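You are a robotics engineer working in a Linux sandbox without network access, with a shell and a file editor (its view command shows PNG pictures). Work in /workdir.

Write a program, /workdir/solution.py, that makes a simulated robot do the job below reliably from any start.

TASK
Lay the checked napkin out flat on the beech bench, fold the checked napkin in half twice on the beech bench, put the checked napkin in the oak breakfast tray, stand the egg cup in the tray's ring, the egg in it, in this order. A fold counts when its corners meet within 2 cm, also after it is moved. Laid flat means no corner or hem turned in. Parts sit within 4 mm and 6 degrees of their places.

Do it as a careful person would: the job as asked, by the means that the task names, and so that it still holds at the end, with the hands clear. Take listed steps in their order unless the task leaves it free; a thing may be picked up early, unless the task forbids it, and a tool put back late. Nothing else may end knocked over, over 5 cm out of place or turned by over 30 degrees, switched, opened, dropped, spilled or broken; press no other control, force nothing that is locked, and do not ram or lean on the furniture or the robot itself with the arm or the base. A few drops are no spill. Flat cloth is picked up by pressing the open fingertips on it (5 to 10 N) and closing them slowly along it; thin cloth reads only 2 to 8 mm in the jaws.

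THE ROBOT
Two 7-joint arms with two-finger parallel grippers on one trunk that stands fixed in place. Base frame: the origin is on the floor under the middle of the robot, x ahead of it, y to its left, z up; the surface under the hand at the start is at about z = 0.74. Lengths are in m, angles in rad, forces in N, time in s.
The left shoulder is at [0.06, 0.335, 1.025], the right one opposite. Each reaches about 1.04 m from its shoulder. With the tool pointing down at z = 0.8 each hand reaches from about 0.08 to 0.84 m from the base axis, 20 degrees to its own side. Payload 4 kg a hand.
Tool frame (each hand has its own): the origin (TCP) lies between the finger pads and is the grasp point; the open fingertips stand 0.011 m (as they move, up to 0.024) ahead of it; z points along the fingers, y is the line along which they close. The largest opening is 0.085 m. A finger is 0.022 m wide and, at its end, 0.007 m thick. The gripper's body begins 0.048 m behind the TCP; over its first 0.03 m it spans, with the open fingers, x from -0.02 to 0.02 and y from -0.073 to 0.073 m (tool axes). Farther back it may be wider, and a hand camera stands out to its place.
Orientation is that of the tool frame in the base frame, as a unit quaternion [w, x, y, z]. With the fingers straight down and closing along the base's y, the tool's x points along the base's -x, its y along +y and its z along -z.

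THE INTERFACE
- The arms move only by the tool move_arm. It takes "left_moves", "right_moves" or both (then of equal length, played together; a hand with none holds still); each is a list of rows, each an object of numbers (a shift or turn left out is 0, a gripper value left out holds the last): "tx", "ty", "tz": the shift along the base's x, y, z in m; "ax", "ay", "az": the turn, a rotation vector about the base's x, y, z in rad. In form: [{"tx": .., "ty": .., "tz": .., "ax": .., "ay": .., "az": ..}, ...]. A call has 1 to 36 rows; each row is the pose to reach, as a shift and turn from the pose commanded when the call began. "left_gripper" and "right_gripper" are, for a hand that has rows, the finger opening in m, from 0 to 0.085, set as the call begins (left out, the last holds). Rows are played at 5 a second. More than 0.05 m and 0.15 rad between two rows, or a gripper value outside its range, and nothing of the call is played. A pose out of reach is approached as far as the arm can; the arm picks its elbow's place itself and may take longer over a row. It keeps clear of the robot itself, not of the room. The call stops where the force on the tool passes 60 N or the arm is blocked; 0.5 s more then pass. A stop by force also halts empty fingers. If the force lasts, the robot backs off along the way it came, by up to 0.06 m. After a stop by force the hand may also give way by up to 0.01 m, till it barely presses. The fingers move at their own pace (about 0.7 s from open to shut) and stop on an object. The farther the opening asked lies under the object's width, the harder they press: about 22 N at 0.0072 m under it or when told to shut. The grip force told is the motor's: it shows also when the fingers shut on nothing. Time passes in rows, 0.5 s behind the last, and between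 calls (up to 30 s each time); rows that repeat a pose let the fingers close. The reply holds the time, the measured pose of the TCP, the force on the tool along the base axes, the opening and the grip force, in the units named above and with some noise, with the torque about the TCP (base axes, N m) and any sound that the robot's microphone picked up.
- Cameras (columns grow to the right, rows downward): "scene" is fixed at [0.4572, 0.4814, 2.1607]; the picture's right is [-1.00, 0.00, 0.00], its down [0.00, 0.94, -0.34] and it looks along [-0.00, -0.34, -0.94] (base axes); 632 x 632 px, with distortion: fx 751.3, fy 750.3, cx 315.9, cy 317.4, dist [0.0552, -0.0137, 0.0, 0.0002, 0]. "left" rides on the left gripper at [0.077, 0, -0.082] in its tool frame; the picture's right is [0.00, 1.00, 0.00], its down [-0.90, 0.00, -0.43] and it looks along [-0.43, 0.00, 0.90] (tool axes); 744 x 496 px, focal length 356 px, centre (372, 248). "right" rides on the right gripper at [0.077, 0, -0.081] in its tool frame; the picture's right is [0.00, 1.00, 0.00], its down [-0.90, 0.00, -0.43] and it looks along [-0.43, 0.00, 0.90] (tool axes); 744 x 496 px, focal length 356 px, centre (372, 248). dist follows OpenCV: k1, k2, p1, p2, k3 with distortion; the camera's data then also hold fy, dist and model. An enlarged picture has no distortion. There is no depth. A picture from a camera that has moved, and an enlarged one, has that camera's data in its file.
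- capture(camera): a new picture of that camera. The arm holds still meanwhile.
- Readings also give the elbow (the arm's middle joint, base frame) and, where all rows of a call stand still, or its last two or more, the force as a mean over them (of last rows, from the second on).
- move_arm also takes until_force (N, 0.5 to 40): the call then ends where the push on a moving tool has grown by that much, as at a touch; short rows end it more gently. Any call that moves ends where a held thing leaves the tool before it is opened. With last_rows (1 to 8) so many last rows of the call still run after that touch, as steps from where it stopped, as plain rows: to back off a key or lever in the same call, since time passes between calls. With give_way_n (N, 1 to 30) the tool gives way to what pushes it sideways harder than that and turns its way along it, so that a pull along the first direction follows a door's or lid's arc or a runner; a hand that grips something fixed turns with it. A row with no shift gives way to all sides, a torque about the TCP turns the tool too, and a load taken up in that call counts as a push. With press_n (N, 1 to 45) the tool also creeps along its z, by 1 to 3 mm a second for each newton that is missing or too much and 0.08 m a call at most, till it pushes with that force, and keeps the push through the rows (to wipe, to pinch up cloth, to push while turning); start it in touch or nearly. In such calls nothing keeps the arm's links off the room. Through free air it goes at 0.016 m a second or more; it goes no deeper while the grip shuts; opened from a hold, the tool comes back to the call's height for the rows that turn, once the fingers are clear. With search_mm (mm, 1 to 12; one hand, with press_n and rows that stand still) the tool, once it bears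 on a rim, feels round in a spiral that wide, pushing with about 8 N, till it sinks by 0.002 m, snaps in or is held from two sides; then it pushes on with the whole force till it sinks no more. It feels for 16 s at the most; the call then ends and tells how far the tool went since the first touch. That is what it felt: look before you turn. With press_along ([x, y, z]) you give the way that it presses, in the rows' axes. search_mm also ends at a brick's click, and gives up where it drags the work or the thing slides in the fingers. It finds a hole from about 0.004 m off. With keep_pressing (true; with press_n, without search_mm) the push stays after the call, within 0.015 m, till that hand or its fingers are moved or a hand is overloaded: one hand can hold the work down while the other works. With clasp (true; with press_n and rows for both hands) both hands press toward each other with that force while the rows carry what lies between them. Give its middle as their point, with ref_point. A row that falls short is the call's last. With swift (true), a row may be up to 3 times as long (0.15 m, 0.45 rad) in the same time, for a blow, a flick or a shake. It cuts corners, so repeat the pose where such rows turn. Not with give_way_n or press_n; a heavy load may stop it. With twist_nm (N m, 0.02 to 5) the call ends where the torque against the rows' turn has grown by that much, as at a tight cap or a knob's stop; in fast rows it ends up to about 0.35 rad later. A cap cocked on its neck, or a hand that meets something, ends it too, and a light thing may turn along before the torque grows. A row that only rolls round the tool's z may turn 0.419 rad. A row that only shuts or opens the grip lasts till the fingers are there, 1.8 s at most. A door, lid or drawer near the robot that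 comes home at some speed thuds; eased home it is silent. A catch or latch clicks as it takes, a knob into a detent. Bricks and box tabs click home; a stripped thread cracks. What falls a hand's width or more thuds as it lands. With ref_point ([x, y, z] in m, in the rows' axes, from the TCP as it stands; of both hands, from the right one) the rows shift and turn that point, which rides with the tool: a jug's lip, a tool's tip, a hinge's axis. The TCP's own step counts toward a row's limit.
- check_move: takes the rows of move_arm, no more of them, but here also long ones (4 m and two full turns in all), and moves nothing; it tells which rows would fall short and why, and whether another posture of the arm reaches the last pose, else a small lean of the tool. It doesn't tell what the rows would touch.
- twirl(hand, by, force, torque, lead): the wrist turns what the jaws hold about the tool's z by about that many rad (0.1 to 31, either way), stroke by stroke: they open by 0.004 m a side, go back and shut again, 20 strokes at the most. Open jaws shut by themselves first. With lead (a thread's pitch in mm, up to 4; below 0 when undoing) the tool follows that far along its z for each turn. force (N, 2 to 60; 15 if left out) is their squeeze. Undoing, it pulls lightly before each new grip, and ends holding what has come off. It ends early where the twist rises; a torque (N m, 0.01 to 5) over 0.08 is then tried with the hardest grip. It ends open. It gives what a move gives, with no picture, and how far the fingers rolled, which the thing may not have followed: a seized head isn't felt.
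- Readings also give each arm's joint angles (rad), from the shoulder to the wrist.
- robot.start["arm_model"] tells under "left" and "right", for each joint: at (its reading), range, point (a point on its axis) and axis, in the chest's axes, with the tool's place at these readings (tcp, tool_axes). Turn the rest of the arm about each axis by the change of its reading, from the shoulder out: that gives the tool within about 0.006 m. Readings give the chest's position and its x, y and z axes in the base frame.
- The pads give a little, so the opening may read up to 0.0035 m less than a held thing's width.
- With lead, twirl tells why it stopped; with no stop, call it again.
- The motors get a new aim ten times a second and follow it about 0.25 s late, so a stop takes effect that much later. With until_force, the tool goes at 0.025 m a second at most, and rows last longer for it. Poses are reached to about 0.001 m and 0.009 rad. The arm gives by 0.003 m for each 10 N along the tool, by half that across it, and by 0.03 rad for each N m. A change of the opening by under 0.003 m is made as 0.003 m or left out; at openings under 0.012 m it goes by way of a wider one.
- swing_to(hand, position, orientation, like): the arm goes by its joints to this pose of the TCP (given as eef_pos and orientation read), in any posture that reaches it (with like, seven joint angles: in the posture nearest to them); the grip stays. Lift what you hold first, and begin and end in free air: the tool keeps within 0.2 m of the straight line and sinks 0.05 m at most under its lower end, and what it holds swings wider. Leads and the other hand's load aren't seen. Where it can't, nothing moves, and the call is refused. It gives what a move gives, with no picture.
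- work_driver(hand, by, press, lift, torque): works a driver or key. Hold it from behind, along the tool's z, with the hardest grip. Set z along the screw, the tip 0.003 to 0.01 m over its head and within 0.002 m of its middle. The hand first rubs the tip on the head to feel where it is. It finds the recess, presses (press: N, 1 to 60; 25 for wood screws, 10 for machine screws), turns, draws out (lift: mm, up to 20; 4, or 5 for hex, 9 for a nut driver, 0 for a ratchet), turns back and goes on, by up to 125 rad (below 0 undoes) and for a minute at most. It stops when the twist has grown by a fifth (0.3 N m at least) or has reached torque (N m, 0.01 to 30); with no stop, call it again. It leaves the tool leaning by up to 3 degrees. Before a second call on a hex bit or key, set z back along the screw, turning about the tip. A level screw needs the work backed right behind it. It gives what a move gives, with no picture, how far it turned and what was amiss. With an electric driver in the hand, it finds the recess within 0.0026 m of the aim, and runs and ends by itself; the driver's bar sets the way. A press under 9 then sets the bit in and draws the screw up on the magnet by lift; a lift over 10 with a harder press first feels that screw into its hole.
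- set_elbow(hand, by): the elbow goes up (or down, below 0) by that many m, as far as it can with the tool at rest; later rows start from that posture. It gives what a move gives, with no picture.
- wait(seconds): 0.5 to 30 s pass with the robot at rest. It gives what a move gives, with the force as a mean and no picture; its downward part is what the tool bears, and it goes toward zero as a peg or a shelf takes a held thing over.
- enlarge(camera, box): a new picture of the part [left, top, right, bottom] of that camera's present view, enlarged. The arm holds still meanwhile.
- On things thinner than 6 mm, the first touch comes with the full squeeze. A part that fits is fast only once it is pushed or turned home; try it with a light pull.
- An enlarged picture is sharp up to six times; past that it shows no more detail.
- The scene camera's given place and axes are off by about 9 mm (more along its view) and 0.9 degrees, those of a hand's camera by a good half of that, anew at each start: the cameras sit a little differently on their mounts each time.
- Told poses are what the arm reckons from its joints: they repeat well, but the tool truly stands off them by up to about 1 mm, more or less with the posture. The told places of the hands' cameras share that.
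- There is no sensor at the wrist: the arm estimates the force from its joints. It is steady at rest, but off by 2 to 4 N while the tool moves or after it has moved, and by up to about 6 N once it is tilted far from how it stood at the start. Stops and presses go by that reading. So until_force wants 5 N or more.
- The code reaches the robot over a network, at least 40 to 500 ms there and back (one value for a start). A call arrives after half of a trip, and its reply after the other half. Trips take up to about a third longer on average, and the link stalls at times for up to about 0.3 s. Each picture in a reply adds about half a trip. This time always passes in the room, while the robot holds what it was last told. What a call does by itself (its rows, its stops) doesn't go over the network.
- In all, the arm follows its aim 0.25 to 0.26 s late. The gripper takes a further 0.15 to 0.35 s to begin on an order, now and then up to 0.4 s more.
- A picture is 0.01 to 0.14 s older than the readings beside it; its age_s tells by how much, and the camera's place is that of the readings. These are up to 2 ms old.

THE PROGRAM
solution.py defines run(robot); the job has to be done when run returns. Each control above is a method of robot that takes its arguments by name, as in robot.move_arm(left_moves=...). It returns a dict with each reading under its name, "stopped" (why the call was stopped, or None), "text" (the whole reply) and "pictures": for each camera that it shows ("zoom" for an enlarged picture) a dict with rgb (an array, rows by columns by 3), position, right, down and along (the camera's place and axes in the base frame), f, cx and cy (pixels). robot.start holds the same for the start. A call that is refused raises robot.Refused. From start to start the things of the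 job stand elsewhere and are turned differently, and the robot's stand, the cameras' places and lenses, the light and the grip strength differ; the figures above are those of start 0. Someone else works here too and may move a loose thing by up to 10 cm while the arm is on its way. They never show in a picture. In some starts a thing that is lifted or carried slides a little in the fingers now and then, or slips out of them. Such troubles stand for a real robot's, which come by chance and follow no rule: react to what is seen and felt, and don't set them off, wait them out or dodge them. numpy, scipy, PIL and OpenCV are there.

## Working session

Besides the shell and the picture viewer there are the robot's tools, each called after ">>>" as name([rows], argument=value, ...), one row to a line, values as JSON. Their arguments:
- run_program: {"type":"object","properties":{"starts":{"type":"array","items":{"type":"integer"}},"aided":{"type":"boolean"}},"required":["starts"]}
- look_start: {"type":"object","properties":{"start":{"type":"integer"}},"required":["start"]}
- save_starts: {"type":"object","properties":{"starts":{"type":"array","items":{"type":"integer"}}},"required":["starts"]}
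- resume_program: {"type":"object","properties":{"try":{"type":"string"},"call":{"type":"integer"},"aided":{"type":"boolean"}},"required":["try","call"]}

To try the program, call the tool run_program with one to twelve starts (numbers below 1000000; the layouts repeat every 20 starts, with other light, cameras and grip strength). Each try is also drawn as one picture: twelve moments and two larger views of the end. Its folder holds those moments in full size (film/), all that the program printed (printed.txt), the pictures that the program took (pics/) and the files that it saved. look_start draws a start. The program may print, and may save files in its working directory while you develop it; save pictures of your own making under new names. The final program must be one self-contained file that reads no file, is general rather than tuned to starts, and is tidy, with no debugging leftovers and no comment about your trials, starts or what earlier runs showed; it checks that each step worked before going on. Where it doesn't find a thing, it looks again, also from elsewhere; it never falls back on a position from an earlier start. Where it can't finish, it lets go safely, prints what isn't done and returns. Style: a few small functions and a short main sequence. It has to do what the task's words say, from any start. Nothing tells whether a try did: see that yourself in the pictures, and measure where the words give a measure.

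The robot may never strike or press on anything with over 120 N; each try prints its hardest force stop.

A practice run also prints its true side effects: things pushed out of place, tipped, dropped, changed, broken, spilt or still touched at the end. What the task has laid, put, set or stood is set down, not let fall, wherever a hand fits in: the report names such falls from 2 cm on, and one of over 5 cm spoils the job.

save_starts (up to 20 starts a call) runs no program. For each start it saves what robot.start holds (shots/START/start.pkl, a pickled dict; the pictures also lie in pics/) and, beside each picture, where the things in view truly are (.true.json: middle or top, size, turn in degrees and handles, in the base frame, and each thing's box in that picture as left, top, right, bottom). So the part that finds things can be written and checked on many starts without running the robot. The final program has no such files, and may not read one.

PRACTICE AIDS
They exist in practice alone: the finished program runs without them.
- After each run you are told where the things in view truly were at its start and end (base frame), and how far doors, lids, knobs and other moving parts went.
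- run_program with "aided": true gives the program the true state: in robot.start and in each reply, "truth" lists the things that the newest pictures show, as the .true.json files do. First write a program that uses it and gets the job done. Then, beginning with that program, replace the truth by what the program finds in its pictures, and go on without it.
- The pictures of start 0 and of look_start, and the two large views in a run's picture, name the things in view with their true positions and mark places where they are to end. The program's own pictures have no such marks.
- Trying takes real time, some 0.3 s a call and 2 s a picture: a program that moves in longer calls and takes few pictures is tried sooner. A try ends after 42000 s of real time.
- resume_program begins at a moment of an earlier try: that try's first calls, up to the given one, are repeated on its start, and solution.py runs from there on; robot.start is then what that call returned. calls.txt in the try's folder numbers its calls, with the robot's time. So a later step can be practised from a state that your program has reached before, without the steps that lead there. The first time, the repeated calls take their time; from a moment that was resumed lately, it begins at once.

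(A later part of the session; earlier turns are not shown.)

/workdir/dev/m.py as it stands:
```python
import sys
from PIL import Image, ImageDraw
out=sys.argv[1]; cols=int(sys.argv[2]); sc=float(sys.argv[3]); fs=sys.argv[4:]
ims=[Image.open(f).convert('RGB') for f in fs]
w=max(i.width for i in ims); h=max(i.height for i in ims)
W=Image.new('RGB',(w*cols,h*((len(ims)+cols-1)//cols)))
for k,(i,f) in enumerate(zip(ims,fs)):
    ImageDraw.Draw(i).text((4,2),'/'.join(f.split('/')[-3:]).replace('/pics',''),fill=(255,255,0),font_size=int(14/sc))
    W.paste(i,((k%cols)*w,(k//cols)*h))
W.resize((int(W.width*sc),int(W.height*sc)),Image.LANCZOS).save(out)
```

>>> resume_program(try="006_start14", call=36, aided=true)

```text
start 14: the program ran to its end; ended at 186 s after 54 calls; force stops 0; side effects: none; picture: runs/015_start14/film.png
truly, at the start (base frame, m): checked napkin middle [0.579, -0.349, 0.758], its own corners [[0.608, -0.276, 0.745], [0.68, -0.346, 0.743], [0.608, -0.473, 0.741], [0.411, -0.302, 0.741]], 30% lying open; beech bench top [0.585, 0.19, 0.74], turned -90.0 degrees; oak breakfast tray top [0.443, 0.37, 0.746], turned -90.0 degrees; egg cup middle [0.299, -0.333, 0.771], turned -8.0 degrees; boiled egg middle [0.312, -0.244, 0.777], turned -8.0 degrees; oak breakfast tray middle [0.405, 0.37, 0.751], turned -90.0 degrees; egg board middle [0.305, -0.288, 0.752], turned -8.0 degrees
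truly, at the end (base frame, m): checked napkin middle [0.44, 0.329, 0.753], its own corners [[0.419, 0.301, 0.749], [0.393, 0.281, 0.749], [0.47, 0.168, 0.742], [0.472, 0.169, 0.741]], 29% lying open; beech bench top [0.585, 0.19, 0.74], turned -90.0 degrees; oak breakfast tray top [0.443, 0.37, 0.746], turned -90.0 degrees; egg cup middle [0.299, -0.333, 0.771], turned -8.0 degrees; boiled egg middle [0.312, -0.244, 0.777], turned -8.0 degrees; oak breakfast tray middle [0.405, 0.37, 0.751], turned -90.0 degrees; egg board middle [0.305, -0.288, 0.752], turned -8.0 degrees
flat [[338, 213, 742], [694, 214, 744], [678, -161, 741], [315, -133, 745]] 0.96 0.754
pinch 0.05 {'left': (0.0021, 28.1), 'right': (0.0024, 7.0)}
{'left': 0.0021, 'right': 0.0024} f1 [[346, 213, 741], [670, 212, 744], [653, -162, 741], [340, -154, 743]] 0.86 0.784
hang [[119, 203, 741], [123, 215, 741], [118, -149, 741], [117, -157, 741]] 0.19 0.852
down [[321, 199, 742], [316, 213, 741], [324, -164, 741], [338, -171, 741]] 0.5 0.761
fold1 [[321, 199, 742], [317, 212, 741], [323, -164, 741], [338, -171, 741]] 0.5 0.754
pinch 0.055 {'right': (0.0046, 7.6), 'left': (0.0091, 27.5)}
{'right': 0.0032, 'left': 0.0091} f2 [[315, 166, 742], [317, 185, 741], [309, -134, 741], [330, -147, 741]] 0.44 0.792
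hang [[137, -33, 743], [112, -26, 741], [122, -30, 741], [138, -25, 741]] 0.11 0.852
down [[363, -33, 743], [339, -25, 742], [343, -31, 741], [351, -28, 741]] 0.25 0.772
fold2 [[363, -34, 743], [339, -25, 742], [343, -31, 741], [351, -28, 741]] 0.26 0.764
edge [0.43668196 0.16474734]
pinch 0.05 {'left': (0.0059, 3.3)}
{'left': 0.0021} carry [[361, -9, 744], [337, -17, 742], [343, -30, 741], [351, -26, 741]] 0.24 0.785
over [[404, 179, 743], [377, 161, 742], [444, 23, 742], [446, 29, 741]] 0.27 0.84
in [[419, 302, 749], [393, 281, 749], [470, 168, 742], [472, 169, 741]] 0.28 0.784
tray [[419, 301, 749], [393, 281, 749], [470, 168, 742], [472, 169, 741]] 0.29 0.78
```

```bash
cd /workdir; python3 dev/m.py pics/a.png 4 0.5 $(ls runs/015_start14/pics/*.png | tail -n +4)
```

```text
(no output)
```

View /workdir/pics/a.png

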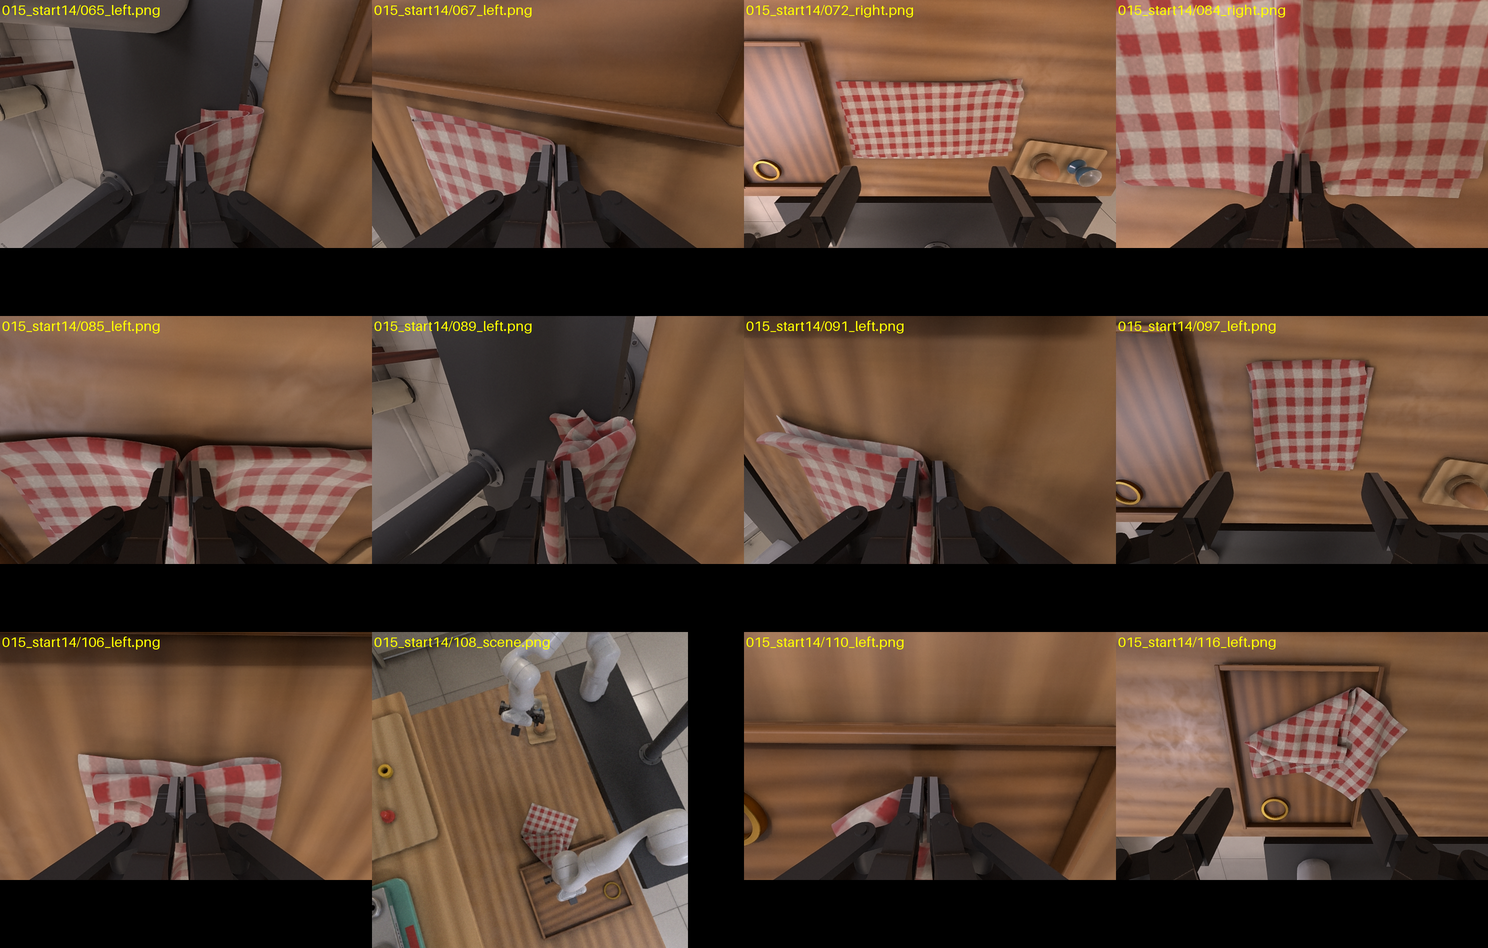

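```bash
cd /workdir; ls; ls dev runs | head -120; cat dev/vis.py dev/lib1.py
```

```text
__pycache__
dev
pics
runs
shots
solution.py
start0
dev:
act1.py
crop.py
e1.py
e2.py
e3.py
e4.py
e5.py
e6.py
e7.py
e8.py
e9.py
ids.py
kin.py
ld.py
lib0.py
lib1.py
m.py
vis.py

runs:
002_start0
003_start0
003_start4
003_start9
004_start1
004_start14
004_start15
004_start19
004_start3
004_start7
005_start0
005_start14
005_start17
005_start4
005_start7
005_start9
006_start0
006_start1
006_start14
006_start17
006_start19
006_start2
006_start3
006_start9
007_start0
008_start0
009_start0
010_start0
011_start0
012_start14
013_start14
014_start14
015_start14
import cv2
import numpy as np
from scipy import ndimage

BENCH_Z = 0.74

def project(pic, pts):
    q = (np.asarray(pts, float) - pic['position']) @ np.array([pic['right'], pic['down'], pic['along']]).T
    depth = np.maximum(q[..., 2], 1e-3)
    x, y = q[..., 0] / depth, q[..., 1] / depth
    k = 1.0
    if 'dist' in pic:
        r2 = np.minimum(x * x + y * y, 1.5)
        k = 1 + pic['dist'][0] * r2 + pic['dist'][1] * r2 * r2
    return np.stack([pic['cx'] + pic['f'] * x * k, pic['cy'] + pic.get('fy', pic['f']) * y * k], -1)

def rays(pic, px):
    px = np.asarray(px, float)
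    K = np.array([[pic['f'], 0, pic['cx']], [0, pic.get('fy', pic['f']), pic['cy']], [0, 0, 1]])
    xy = cv2.undistortPoints(px.reshape(-1, 1, 2), K, np.array(pic.get('dist', np.zeros(5)), float)).reshape(px.shape)
    return xy[..., :1] * pic['right'] + xy[..., 1:] * pic['down'] + pic['along']

def on_plane(pic, px, z):
    d = rays(pic, px)
    return pic['position'] + d * (z - pic['position'][2]) / d[..., 2:]

class Top:
    """A picture redrawn as seen from straight above: rows run along x, columns along y."""
    def __init__(s, pic, centre, half, z=BENCH_Z, res=0.001):
        s.res, s.z = res, z
        s.origin = np.asarray(centre[:2]) - half
        n = int(2 * half / res)
        i, j = np.mgrid[:n, :n]
        px = project(pic, np.stack([s.origin[0] + i * res, s.origin[1] + j * res, np.full(i.shape, z)], -1)).astype(np.float32) - 0.5
        h, w = pic['rgb'].shape[:2]
        s.seen = (px[..., 0] > 0) & (px[..., 0] < w - 1) & (px[..., 1] > 0) & (px[..., 1] < h - 1)
        s.rgb = cv2.remap(np.ascontiguousarray(pic['rgb']), px[..., 0], px[..., 1], cv2.INTER_LINEAR, borderMode=cv2.BORDER_REPLICATE)
        log = np.log(cv2.GaussianBlur(s.rgb.astype(np.float32), (0, 0), 0.8) + 4)
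        s.red, s.tan, s.light = log[..., 0] - log[..., 1], log[..., 1] - log[..., 2], log.mean(-1)
    def xy(s, ij): return s.origin + np.asarray(ij, float) * s.res
    def ij(s, xy): return (np.asarray(xy, float)[..., :2] - s.origin) / s.res

def disc(r):
    r = max(1, int(round(r)))
    return cv2.getStructuringElement(cv2.MORPH_ELLIPSE, (2 * r + 1, 2 * r + 1))
def grow(m, r): return cv2.dilate(m.astype(np.uint8), disc(r)) > 0
def shrink(m, r): return cv2.erode(m.astype(np.uint8), disc(r)) > 0
def biggest(m, weight=None):
    lab, n = ndimage.label(m)
    if not n: return m
    return lab == 1 + np.argmax(ndimage.sum(m if weight is None else weight, lab, range(1, n + 1)))

def napkin_mask(top):
    mm = 0.001 / top.res
    wood = np.median((top.red - top.tan)[top.seen & (top.light > 3.6)])
    checks = top.seen & (top.red - top.tan > wood + 0.6) & (top.red > 0.55) & (top.light > 3.2)
    checks = grow(shrink(checks, 1.5 * mm), 1.5 * mm)
    if checks.sum() < 500 * mm * mm: return None
    near = biggest(grow(checks, 24 * mm), checks)
    checks &= near
    core = shrink(grow(checks, 24 * mm), 25 * mm)
    cloth = np.median(top.tan[core])
    band = grow(near, 15 * mm) & ~near & top.seen & (top.tan > cloth + 0.12)
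    wood = np.median(top.tan[band])
    m = near & top.seen & (top.tan < (cloth + wood) / 2) | core
    m = grow(shrink(m, 2 * mm), 2 * mm) & m
    return ndimage.binary_fill_holes(biggest(m, checks))

def outline(top, m):
    c = max(cv2.findContours(m.astype(np.uint8), cv2.RETR_EXTERNAL, cv2.CHAIN_APPROX_NONE)[0], key=len)[:, 0, ::-1]
    c = ndimage.gaussian_filter1d(top.xy(c), 1.0, axis=0, mode='wrap')
    if np.sum(c[:, 0] * np.roll(c[:, 1], -1) - c[:, 1] * np.roll(c[:, 0], -1)) < 0: c = c[::-1]
    c = np.vstack([c, c[:1]])
    s = np.r_[0, np.cumsum(np.linalg.norm(np.diff(c, axis=0), axis=1))]
    t = np.arange(0, s[-1], 0.001)
    return np.stack([np.interp(t, s, c[:, 0]), np.interp(t, s, c[:, 1])], 1)
import time, pickle
from scipy.spatial.transform import Rotation as Rot
HANDS = ('left', 'right')
SIDE = {'left': 1, 'right': -1}

def tool(heading, lean=0.0, toward=0.0):
    return Rot.from_rotvec(lean * np.array([np.sin(toward), -np.cos(toward), 0])) * Rot.from_euler('z', heading) * Rot.from_quat([1, 0, 0, 0])
def unit(a): return np.array([np.cos(a), np.sin(a)])
def ang(v): return np.arctan2(v[1], v[0])
def wrap(a, mid=0.0): return mid + (a - mid + np.pi) % (2 * np.pi) - np.pi

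class Bot:
    """pose = [x, y, z, heading, lean_x, lean_y]"""
    def __init__(s, robot):
        s.log = open('log.txt', 'w'); s.r = robot; s.last = robot.start; s.n = 0; s.t0 = time.time(); s.truth = robot.start.get('truth')
        s.cmd = {h: s.measured(h) for h in HANDS}
    def pos(s, h): return np.array(s.last[h + '_eef_pos'])
    def rot(s, h):
        w, x, y, z = s.last[h + '_orientation']; return Rot.from_quat([x, y, z, w])
    def measured(s, h):
        z = s.rot(h).apply([0, 0, 1]); lean = np.arccos(np.clip(-z[2], -1, 1)); toward = ang(z)
        heading = ang((tool(0, lean, toward) * tool(0).inv()).inv().apply(s.rot(h).apply([1, 0, 0])))
        arm = ang(s.pos(h) - 0.31 * z - s.last[h + '_elbow'])
        heading = wrap(heading, arm - SIDE[h] * s.last[h + '_joint angles'][6])
        return np.r_[s.pos(h), heading, lean * unit(toward)]
    @staticmethod
    def R(p): return tool(p[3], np.hypot(p[4], p[5]), ang(p[4:6]))
    def note(s, r, tag=''):
        if 'left_eef_pos' in r: s.last = r
        if r.get('truth'): s.truth = r['truth']
        s.n += 1
        extra = [l for l in r['text'].split('\n') if not l.startswith(('left_', 'right_', 'chest', 'time_s', 'left joints', 'right joints', 'stopped in'))]
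        s.log.write(f"[{s.n}] {tag} t={r.get('time_s')} real={time.time()-s.t0:.0f} {(r.get('stopped') or '')[:70]} " + ' | '.join(f"{h[0]} {r[h+'_eef_pos']} F{r[h+'_contact_force']} o{r[h+'_opening']} g{r[h+'_grip_force']} q7 {r[h+'_joint angles'][6]}" for h in HANDS if h+'_eef_pos' in r) + str(extra if 'left_eef_pos' in r and extra else '') + '\n'); s.log.flush()
        if 'left_eef_pos' in r and extra: print(s.n, tag, extra)
        return r
    def thing(s, name):
        return [t for t in s.truth if t['name'] == name][-1]
    def play(s, paths, grip=None, tag='', **kw):
        n = len(next(iter(paths.values())))
        for i in range(0, n, 36):
            a = dict(kw)
            for h, P in paths.items():
                p0 = s.cmd[h]; R0 = s.R(p0).inv()
                a[h + '_moves'] = [dict(zip(('tx','ty','tz','ax','ay','az'), map(float, (*(p[:3] - p0[:3]), *(s.R(p) * R0).as_rotvec())))) for p in P[i:i + 36]]
                if grip is not None: a[h + '_gripper'] = float(grip[h] if isinstance(grip, dict) else grip)
            r = s.note(s.r.move_arm(**a), tag)
            for h, P in paths.items():
                end = P[i:i + 36][-1]
                if r['stopped'] or 'press_n' in kw or np.linalg.norm(s.pos(h) - end[:3]) > 0.005:
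                    s.cmd[h] = s.measured(h)
                    if 'press_n' in kw: s.cmd[h][2] -= 0.0003 * kw['press_n']
                else: s.cmd[h] = end.copy()
            if r['stopped']: break
        return r
    def go(s, step=0.045, grip=None, tag='', hold=0, kw={}, **goals):
        """goals: hand -> pose or list of poses (waypoints)"""
        W = {h: np.vstack([s.cmd[h], np.atleast_2d(np.array(g, float))]) for h, g in goals.items()}
        paths = {h: [] for h in W}
        for k in range(1, len(next(iter(W.values())))):
            n = max([1] + [int(np.ceil(max(np.linalg.norm(w[k, :3] - w[k - 1, :3]) / step, (abs(w[k, 3] - w[k - 1, 3]) + np.linalg.norm(w[k, 4:] - w[k - 1, 4:])) / 0.145))) for w in W.values()])
            for h, w in W.items(): paths[h] += [w[k - 1] + (w[k] - w[k - 1]) * j / n for j in range(1, n + 1)]
        for h in paths: paths[h] += [paths[h][-1]] * hold
        return s.play(paths, grip, tag, **kw)
    def still(s, hands, n=1, grip=None, tag='', **kw):
        return s.play({h: [s.cmd[h]] * n for h in hands}, grip, tag, **kw)
    def cap(s, cam):
        r = s.r.capture(camera=cam); s.note(r, 'cap ' + cam); return r['pictures'][cam]
    def nap(s):
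        t = s.thing('checked napkin'); print('   NAPKIN', t['own_corners'], t['lies_open'], t['top_z']); return t
    def home(s, h, p):
        x, y, z, w = s.R(np.array(p)).as_quat()
        q7 = -SIDE[h] * (p[3] + SIDE[h] * 0.3)
        s.note(s.r.swing_to(hand=h, position=list(map(float, p[:3])), orientation=[w, x, y, z], like=[-0.15, 0.3, -0.5, 1.55, 0.15, 1.33, float(q7)]), 'swing')
        s.cmd[h] = s.measured(h)

def P(xy, z, heading, lean=(0, 0)): return np.array([xy[0], xy[1], z, heading, *lean], float)

def corner_dir(o, c):
    i = np.argmin(np.linalg.norm(o - c[:2], axis=1))
    a, b = o[(i + 20) % len(o)] - o[i], o[i - 20] - o[i]
    d = a / np.linalg.norm(a) + b / np.linalg.norm(b)
    return -d / np.linalg.norm(d)
```

```bash
cd /workdir; cat dev/ids.py dev/act1.py dev/e5.py dev/e7.py
```

```text
def which(b):
    ys = [-0.2391,-0.2194,-0.2834,-0.241,-0.153,-0.2023,-0.1347,-0.1628,-0.2582,-0.4121,-0.2229,-0.4264,-0.3681,-0.3654,-0.2865,-0.2474,-0.2358,-0.2509,-0.3796,-0.1173]
    return int(np.argmin(abs(np.array(ys) - b.pos('right')[1])))
def fit_heading(h, p, psi):
    mid = ang(np.array(p[:2]) - [0.06, SIDE[h] * 0.335]) - SIDE[h] * 0.3
    return wrap(psi, mid)

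def pinch(b, spots, op=0.04, press=8, z0=0.768, steps=3):
    b.go(**{h: [P(p, 0.83, p[3], p[4:]), P(p, z0, p[3], p[4:])] for h, p in spots.items()}, grip=op)
    b.still(spots, 4, press_n=press, tag='press')
    for k in range(steps): r = b.still(spots, 1, grip=op * (steps - 1 - k) / steps, press_n=press, tag='shut')
    print('pinch', op, {h: (r[h + '_opening'], r[h + '_grip_force']) for h in spots})

def up(b, hands, dz, **kw):
    return b.go(**{h: b.cmd[h] + [0, 0, dz, 0, 0, 0] for h in hands}, **kw)

def release(b, hands, op=0.045, press=True):
    if press:
        b.still(hands, 3, press_n=4, tag='press')
        b.still(hands, 2, grip=op, press_n=4, tag='open')
    else: b.still(hands, 2, grip=op)
    up(b, hands, 0.06)

def corners(b, cam=None):
    if cam: b.cap(cam)
    return np.array(b.thing('checked napkin')['own_corners'])
def show(b, tag):
    t = b.thing('checked napkin'); print(tag, (np.array(t['own_corners']) * 1000).round().astype(int).tolist(), t['lies_open'], t['top_z'])
def via(*ps): return {h: [p[h] for p in ps] for h in ps[0]}
def nrm(v): return v / np.linalg.norm(v)
def perp(v): return np.array([-v[1], v[0]])
def hem_spots(cl, cr, inward, hands=HANDS, side=0.02, inset=0.005):
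    e = nrm(cl[:2] - cr[:2]); n = perp(e) * np.sign(perp(e) @ inward)
    a, c = cl[:2] - side * e + inset * n, cr[:2] + side * e + inset * n
    return {hands[0]: P(a, 0, fit_heading(hands[0], a, ang(e))), hands[1]: P(c, 0, fit_heading(hands[1], c, ang(-e)))}, n

def hem_spots(cl, cr, inward, hands=HANDS, side=0.02, inset=0.005):
    e = nrm(cl[:2] - cr[:2]); n = perp(e) * np.sign(perp(e) @ inward)
    a, c = cl[:2] - side * e + inset * n, cr[:2] + side * e + inset * n
    return {hands[0]: P(a, 0, fit_heading(hands[0], a, ang(e))), hands[1]: P(c, 0, fit_heading(hands[1], c, ang(-e)))}, n

def lay_flat(b, span, yc, hl, hr, off, press):
    def pair(x, z, lean=0.0):
        return dict(left=P((x, yc + span / 2 + off), z, hl, (lean, 0)), right=P((x, yc - span / 2 + off), z, hr, (lean, 0)))
    p0 = {h: b.cmd[h].copy() for h in HANDS}
    mid = (p0['left'] + p0['right']) / 2; a0 = ang(p0['left'][:2] - p0['right'][:2])
    way = []
    goal = pair(0.70, 1.13, 0.6)
    for f in (0.0, 0.33, 0.66, 1.0):
        c = mid + ((goal['left'] + goal['right']) / 2 - mid) * f; c[2] = 0.85 + 0.28 * min(1, 1.3 * f)
        v = unit(a0 + (np.pi / 2 - a0) * f) * span / 2
        way.append({h: P(c[:2] + SIDE[h] * v, c[2], p0[h][3] + (goal[h][3] - p0[h][3]) * f, c[4:]) for h in HANDS})
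    b.go(**via(*way), step=0.04, hold=3, tag='lift', grip=0.0)
    b.cap('scene'); show(b, 'curtain')
    b.go(**via(pair(0.66, 1.09, 0.55), pair(0.40, 0.81, 0.1), pair(0.355, 0.78), pair(0.35, 0.768)), step=0.03, tag='lay')
    release(b, HANDS, press=press)
    b.go(left=P((0.45, 0.45), 1.05, 1.0), right=P((0.58, min(yc, 0.05)), 1.17, 0, (0.25, 0)), grip=0.085)
    b.cap('right'); show(b, 'flat')

def fold(b, spots, dest, peak, lean, z_end):
    hands = list(spots)
    start = {h: b.cmd[h].copy() for h in hands}
    way = []
    for f, z in ((0.03, 0.02), (0.25, 0.65 * peak), (0.42, peak), (0.58, peak), (0.8, 0.55 * peak), (0.97, 0.02), (1.0, z_end)):
        w = {}
        for h in hands:
            d = dest[h] - start[h][:2]
            w[h] = P(start[h][:2] + f * d, 0.765 + z, start[h][3], start[h][4:] - nrm(d) * lean * max(0, 2 * f - 1))
            w[h][:2] += nrm(d) * 0.024 * np.sin(lean * max(0, 2 * f - 1))
        way.append(w)
    b.go(**via(*way), step=0.025, tag='fold', grip=0.0, hold=1)
    b.cap(hands[0]); b.cap(hands[1]); show(b, 'held')
    b.still(hands, 2, grip=0.055)
    up(b, hands, 0.08, step=0.02)

def run(robot):
    b = Bot(robot); k = which(b)
    t = b.thing('checked napkin'); bx, by, _ = b.thing('beech bench')['top']; xn = bx - 0.395
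    pic = robot.start['pictures']['right']
    for op, inset in ((0.045, 0.037), (0.06, 0.045), (0.075, 0.055)):
        t = b.thing('checked napkin'); c = corners(b)[3]
        top = Top(pic, t['centre'], 0.22)
        d = corner_dir(outline(top, napkin_mask(top)), c); psi = ang(d) % (2 * np.pi)
        p = c[:2] - inset * d
        if b.cmd['right'][3] < 0: b.home('right', P(p, 0.95, psi))
        b.go(right=P(p, 0.88, psi), left=P((0.45, 0.45), 1.1, -np.pi/2), grip={'right': op, 'left': 0.085})
        pinch(b, {'right': P(p, 0, psi)}, op, press=9)
        up(b, ['right'], 0.08, grip=0.0)
        if corners(b, 'right')[3, 2] > 0.785: break
        b.go(right=P(p + 0.04 * unit(psi), 0.98, psi), grip=0.085); pic = b.cap('right')
    yh = min(by - 0.05, 0.1); h2 = -np.pi / 2
    b.go(right=[P(p, 0.95, psi - 0.5), P((bx - 0.15, yh), 1.26, h2, (0.4, 0.45))], left=[P((0.45, 0.45), 1.1, -np.pi/2), P((0.45, 0.45), 1.1, 1.3)], hold=2, tag='hang')
    b.go(right=[P((bx - 0.14, yh - 0.06), 1.19, h2, (0.3, 0.35)), P((bx - 0.06, yh - 0.5), 0.83, h2)], step=0.04, tag='lay')
    b.go(left=P((bx - 0.12, yh - 0.06), 1.08, 1.3))
    pic = b.cap('left'); show(b, 'kite')
    C = corners(b)[1]
    top = Top(pic, C, 0.25); o = outline(top, napkin_mask(top))
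    i = np.argmin(np.linalg.norm(o - C[:2], axis=1))
    q, e, s = max([(o[(i + s * 100) % len(o)], o[(i + s * 120) % len(o)] - o[(i + s * 80) % len(o)], s) for s in (1, -1)], key=lambda a: a[0][0])
    out = ang(e) - s * np.pi / 2
    q = q - 0.003 * unit(out)
    pinch(b, {'left': P(q, 0, fit_heading('left', q, ang(e * s) + np.pi if abs(wrap(ang(e * s) - 1.3)) > np.pi / 2 else ang(e * s)))}, 0.05)
    span = np.linalg.norm(b.pos('left') - b.pos('right')) - 0.005
    hl = b.cmd['left'][3]
    def pair(x, y, z, rot=0.0):
        v = unit(np.pi / 2 + rot) * span / 2
        return dict(left=P((x + v[0], y + v[1]), z, hl), right=P((x - v[0], y - v[1]), z, h2))
    mid = (b.pos('left') + b.pos('right')) / 2
    yc = by - 0.24
    b.go(**via(pair(mid[0], mid[1], 0.95), pair(xn + 0.07, yc, 1.12)), hold=2, step=0.04, tag='lift', grip=0.0)
    b.go(**via(pair(xn + 0.09, yc, 1.06), pair(xn + 0.36, yc, 0.80), pair(xn + 0.41, yc, 0.78)), step=0.03, tag='lay2')
    release(b, ['left'], press=False)
    b.go(left=P((xn + 0.25, yc + 0.1), 1.0, 0.5), grip=0.085)
    K = corners(b, 'left'); show(b, 'triangle')
    D = K[0] if K[0, 0] < K[2, 0] else K[2]
    A = b.pos('right'); e = nrm(D[:2] - A[:2])
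    S, n = hem_spots(D, A, np.array([0, 1.0])); S.pop('right')
    S['left'][3] = wrap(S['left'][3], 2.0) - np.pi
    pinch(b, S, 0.045)
    span = min(0.305, np.linalg.norm(b.pos('left') - b.pos('right'))); print('span', span)
    yc = by - 0.16
    lay_flat(b, span, yc, -np.pi / 2, -0.75 * np.pi, 0.01, k % 2 == 0)
    for _ in range(2):
        K = corners(b); c = K.mean(0); r = np.linalg.norm(K[:, :2] - c[:2], axis=1)
        sides = np.linalg.norm(K - np.roll(K, 1, 0), axis=1)
        if sides.min() > 0.347: break
        far = K[np.argsort(K[:, 0])[2:]]; far = far[np.argsort(-far[:, 1])]
        near = K[np.argsort(K[:, 0])[:2]]; near = near[np.argsort(-near[:, 1])]
        print('not flat', sides.round(3)); return
    K = corners(b)
    far = K[np.argsort(K[:, 0])[2:]]; far = far[np.argsort(-far[:, 1])]
    near = K[np.argsort(K[:, 0])[:2]]; near = near[np.argsort(-near[:, 1])]
    S, n = hem_spots(far[0], far[1], np.array([-1.0, 0]))
    pinch(b, S, 0.04)
    T, _ = hem_spots(near[0], near[1], np.array([1.0, 0]), inset=0.025)
    fold(b, S, {h: T[h][:2] for h in T}, 0.13, 0.5 if k % 4 < 2 else 0.0, 0.006)
    b.go(left=P((0.45, 0.45), 1.05, 1.0), right=P((0.5, min(yc, 0.05)), 1.05, 0), grip=0.085)
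    b.cap('right'); show(b, 'fold1')
def grab(b, S, op, tag):
    pinch(b, S, op, press=9)
    up(b, list(S), 0.03, grip=0.0, step=0.015)
    for h in S: b.cap(h)
    print({h: b.last[h + '_opening'] for h in S}, end=' '); show(b, tag)

def pair(c, z, span, turn, heads, leans):
    e = unit(np.pi / 2 + turn)
    return {h: P(np.array(c) + SIDE[h] * e * span / 2, z, heads[h] + turn, Rot.from_euler('z', turn).apply([*leans[h], 0])[:2]) for h in HANDS}

def drape(b, xn, x, y, span, heads, roll, z0):
    def at(x, z, p): return pair((x, y), z, span, 0, heads, {h: (-p, roll[h]) for h in HANDS})
    b.go(**via(at(xn + 0.1, 0.97, 0.3), at(xn - 0.035, 0.97, 0.45), at(xn - 0.035, 0.86, 0.45)), step=0.035, hold=2, grip=0.0, tag='over')
    b.cap('left'); show(b, 'hang')
    b.go(**via(at(xn + 0.04, 0.80, 0.45), at(xn + 0.2, 0.79, 0.45), at(x - 0.01, 0.785, 0.4), at(x, z0, 0.4)), step=0.025, tag='lay')
    b.cap('left'); show(b, 'down')
    b.still(HANDS, 1, grip=0.04)
    up(b, HANDS, 0.05, step=0.025)

def run(robot):
    b = Bot(robot)
    K = corners(b, 'right'); show(b, 'flat'); xn = 0.19
    e = nrm((K[1] - K[2])[:2]); n = perp(e)
    S = {'left': P(K[1, :2] + 0.19 * n - 0.016 * e, 0, ang(e)), 'right': P(K[2, :2] + 0.19 * n + 0.016 * e, 0, ang(-e))}
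    grab(b, S, 0.05, 'f1')
    span = np.linalg.norm(b.pos('left') - b.pos('right'))
    up(b, HANDS, 0.15)
    drape(b, xn, 0.50, 0.03, span, {'left': np.pi / 2, 'right': -np.pi / 2}, {'left': 0, 'right': 0}, 0.769)
    b.go(left=P((0.45, 0.45), 1.05, 0.0), right=P((0.5, 0.03), 1.02, 0), grip=0.085)
    b.cap('right'); show(b, 'fold1')
    K = corners(b); l, r = K[:2, :2].mean(0), K[2:, :2].mean(0); u = nrm(l - r); v = -perp(u); a = ang(v); m = (l + r) / 2
    S = {'right': P(m + 0.024 * v, 0, a, 0.2 * v), 'left': P(m + 0.168 * v, 0, a, -0.1 * v)}
    b.go(right=P(S['right'], 0.9, S['right'][3], S['right'][4:]))
    b.go(left=P(S['left'], 0.9, S['left'][3], S['left'][4:]))
    grab(b, S, 0.055, 'f2')
    span = np.linalg.norm(b.pos('left') - b.pos('right')); c = (b.pos('left') + b.pos('right'))[:2] / 2
    heads = {'left': np.pi / 2, 'right': np.pi / 2}; roll = {'left': -0.1, 'right': 0.2}; leans = {h: (0, roll[h]) for h in HANDS}
    b.go(**via(*[pair(c, 0.96, span, t, heads, leans) for t in np.linspace(a - np.pi / 2, 0, 5)]), step=0.035)
    drape(b, xn, xn + 0.335, 0.07, span, heads, roll, 0.772)
    b.go(right=P((0.4, -0.2), 1.0, 1.0), grip=0.085)
    b.go(left=P((0.47, 0.07), 0.95, 0.0), grip=0.085)
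    pic = b.cap('left'); show(b, 'fold2')
    c = np.array([xn + 0.26, 0.07]); u = np.array([0, 1.0]); v = np.array([1.0, 0])
    top = Top(pic, c, 0.25); o = outline(top, napkin_mask(top)); c = (o.max(0) + o.min(0)) / 2; near = o[abs((o - c) @ v) < 0.02]; c = c + u * ((near - c) @ u).max(); print('edge', c)
    S = {'left': P(c - 0.022 * u, 0, np.pi / 2)}
    grab(b, S, 0.05, 'carry')
    p = b.cmd['left'].copy(); g = np.array([0.45, 0.37])
    b.go(left=[P(p[:2] + 0.01 * u, 0.85, p[3]), P(g + [0, -0.06], 0.85, p[3])], step=0.02)
    b.cap('scene'); show(b, 'over')
    b.go(left=[P(g + [0, 0.05], 0.83, p[3]), P(g + [0, 0.095], 0.80, p[3]), P(g + [0, 0.085], 0.777, p[3])], step=0.02)
    b.cap('left'); show(b, 'in')
    release(b, ['left'], 0.05)
    b.go(left=P(g + [0.04, 0], 0.98, 0.0), grip=0.085)
    b.cap('left'); show(b, 'tray')
```

```bash
cd /workdir; cat runs/015_start14/printed.txt; ls runs/015_start14/pics | grep png; cat dev/m.py dev/ld.py dev/crop.py; cat runs/014_start14/printed.txt
```

```text
flat [[338, 213, 742], [694, 214, 744], [678, -161, 741], [315, -133, 745]] 0.96 0.754
pinch 0.05 {'left': (0.0021, 28.1), 'right': (0.0024, 7.0)}
{'left': 0.0021, 'right': 0.0024} f1 [[346, 213, 741], [670, 212, 744], [653, -162, 741], [340, -154, 743]] 0.86 0.784
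hang [[119, 203, 741], [123, 215, 741], [118, -149, 741], [117, -157, 741]] 0.19 0.852
down [[321, 199, 742], [316, 213, 741], [324, -164, 741], [338, -171, 741]] 0.5 0.761
fold1 [[321, 199, 742], [317, 212, 741], [323, -164, 741], [338, -171, 741]] 0.5 0.754
pinch 0.055 {'right': (0.0046, 7.6), 'left': (0.0091, 27.5)}
{'right': 0.0032, 'left': 0.0091} f2 [[315, 166, 742], [317, 185, 741], [309, -134, 741], [330, -147, 741]] 0.44 0.792
hang [[137, -33, 743], [112, -26, 741], [122, -30, 741], [138, -25, 741]] 0.11 0.852
down [[363, -33, 743], [339, -25, 742], [343, -31, 741], [351, -28, 741]] 0.25 0.772
fold2 [[363, -34, 743], [339, -25, 742], [343, -31, 741], [351, -28, 741]] 0.26 0.764
edge [0.43668196 0.16474734]
pinch 0.05 {'left': (0.0059, 3.3)}
{'left': 0.0021} carry [[361, -9, 744], [337, -17, 742], [343, -30, 741], [351, -26, 741]] 0.24 0.785
over [[404, 179, 743], [377, 161, 742], [444, 23, 742], [446, 29, 741]] 0.27 0.84
in [[419, 302, 749], [393, 281, 749], [470, 168, 742], [472, 169, 741]] 0.28 0.784
tray [[419, 301, 749], [393, 281, 749], [470, 168, 742], [472, 169, 741]] 0.29 0.78
051_right.png
060_left.png
061_right.png
065_left.png
067_left.png
072_right.png
084_right.png
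085_left.png
089_left.png
091_left.png
097_left.png
106_left.png
108_scene.png
110_left.png
116_left.png
import sys
from PIL import Image, ImageDraw
out=sys.argv[1]; cols=int(sys.argv[2]); sc=float(sys.argv[3]); fs=sys.argv[4:]
ims=[Image.open(f).convert('RGB') for f in fs]
w=max(i.width for i in ims); h=max(i.height for i in ims)
W=Image.new('RGB',(w*cols,h*((len(ims)+cols-1)//cols)))
for k,(i,f) in enumerate(zip(ims,fs)):
    ImageDraw.Draw(i).text((4,2),'/'.join(f.split('/')[-3:]).replace('/pics',''),fill=(255,255,0),font_size=int(14/sc))
    W.paste(i,((k%cols)*w,(k//cols)*h))
W.resize((int(W.width*sc),int(W.height*sc)),Image.LANCZOS).save(out)
import json, numpy as np, cv2, glob
from PIL import Image
def load(path):
    d=json.load(open(path.replace('.png','.json')))
    p={k:(np.array(v) if isinstance(v,list) else v) for k,v in d.items()}
    p['rgb']=np.array(Image.open(path).convert('RGB'))
    return p
def save(ims,path,cols=3):
    h=max(i.shape[0] for i in ims); w=max(i.shape[1] for i in ims)
    W=np.zeros((h*((len(ims)+cols-1)//cols),w*cols,3),np.uint8)
    for k,i in enumerate(ims): W[k//cols*h:k//cols*h+i.shape[0],k%cols*w:k%cols*w+i.shape[1]]=i
    Image.fromarray(W).save(path)
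import sys
from PIL import Image, ImageDraw
out=sys.argv[1]; cols=int(sys.argv[2]); fs=sys.argv[3:]
w,h=370,250
W=Image.new('RGB',(w*cols,h*((len(fs)+cols-1)//cols)))
for k,f in enumerate(fs):
    i=Image.open(f).convert('RGB').crop((224,160,520,360)).resize((w,h),Image.LANCZOS)
    ImageDraw.Draw(i).text((4,2),'/'.join(f.split('/')[-3:]).replace('/pics',''),fill=(255,255,0),font_size=14)
    W.paste(i,((k%cols)*w,(k//cols)*h))
W.save(out)
flat [[338, 213, 742], [694, 214, 744], [678, -161, 741], [315, -133, 745]] 0.96 0.754
pinch 0.05 {'left': (0.0021, 18.7), 'right': (0.0024, 6.9)}
{'left': 0.0021, 'right': 0.0024} f1 [[346, 213, 741], [670, 211, 744], [652, -163, 741], [341, -156, 742]] 0.86 0.784
hang [[565, 201, 762], [582, 213, 762], [585, -160, 762], [560, -166, 777]] 0.08 0.948
down [[534, 199, 742], [537, 217, 744], [536, -161, 741], [510, -171, 741]] 0.49 0.765
fold1 [[534, 199, 742], [537, 217, 744], [539, -158, 741], [513, -169, 741]] 0.52 0.759
pinch 0.055 {'right': (0.0091, 25.9), 'left': (0.0084, 17.8)}
{'right': 0.0059, 'left': 0.0046} f2 [[535, 166, 743], [535, 183, 746], [539, -140, 741], [513, -153, 741]] 0.44 0.789
hang [[571, 111, 777], [545, 107, 766], [588, 119, 760], [586, 103, 746]] 0.07 0.951
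down [[507, 110, 741], [485, 109, 742], [534, 120, 741], [547, 101, 741]] 0.25 0.767
fold2 [[505, 108, 741], [484, 107, 743], [533, 117, 741], [546, 98, 741]] 0.27 0.766
{'right': 0.0073, 'left': 0.0038} regrip [[498, 110, 741], [477, 109, 743], [507, 132, 741], [535, 100, 741]] 0.24 0.793
hang [[567, 456, 783], [558, 446, 769], [564, 481, 799], [562, 429, 750]] 0.07 0.961
down [[514, 460, 747], [516, 453, 747], [519, 477, 747], [552, 420, 747]] 0.26 0.774
tray [[501, 467, 747], [500, 461, 747], [508, 483, 747], [546, 435, 747]] 0.28 0.776
```

```bash
cd /workdir; python3 dev/m.py /tmp/a.png 2 1.0 runs/015_start14/pics/051_right.png runs/015_start14/pics/072_right.png runs/015_start14/pics/097_left.png runs/015_start14/pics/089_left.png
```

```text
(no output)
```

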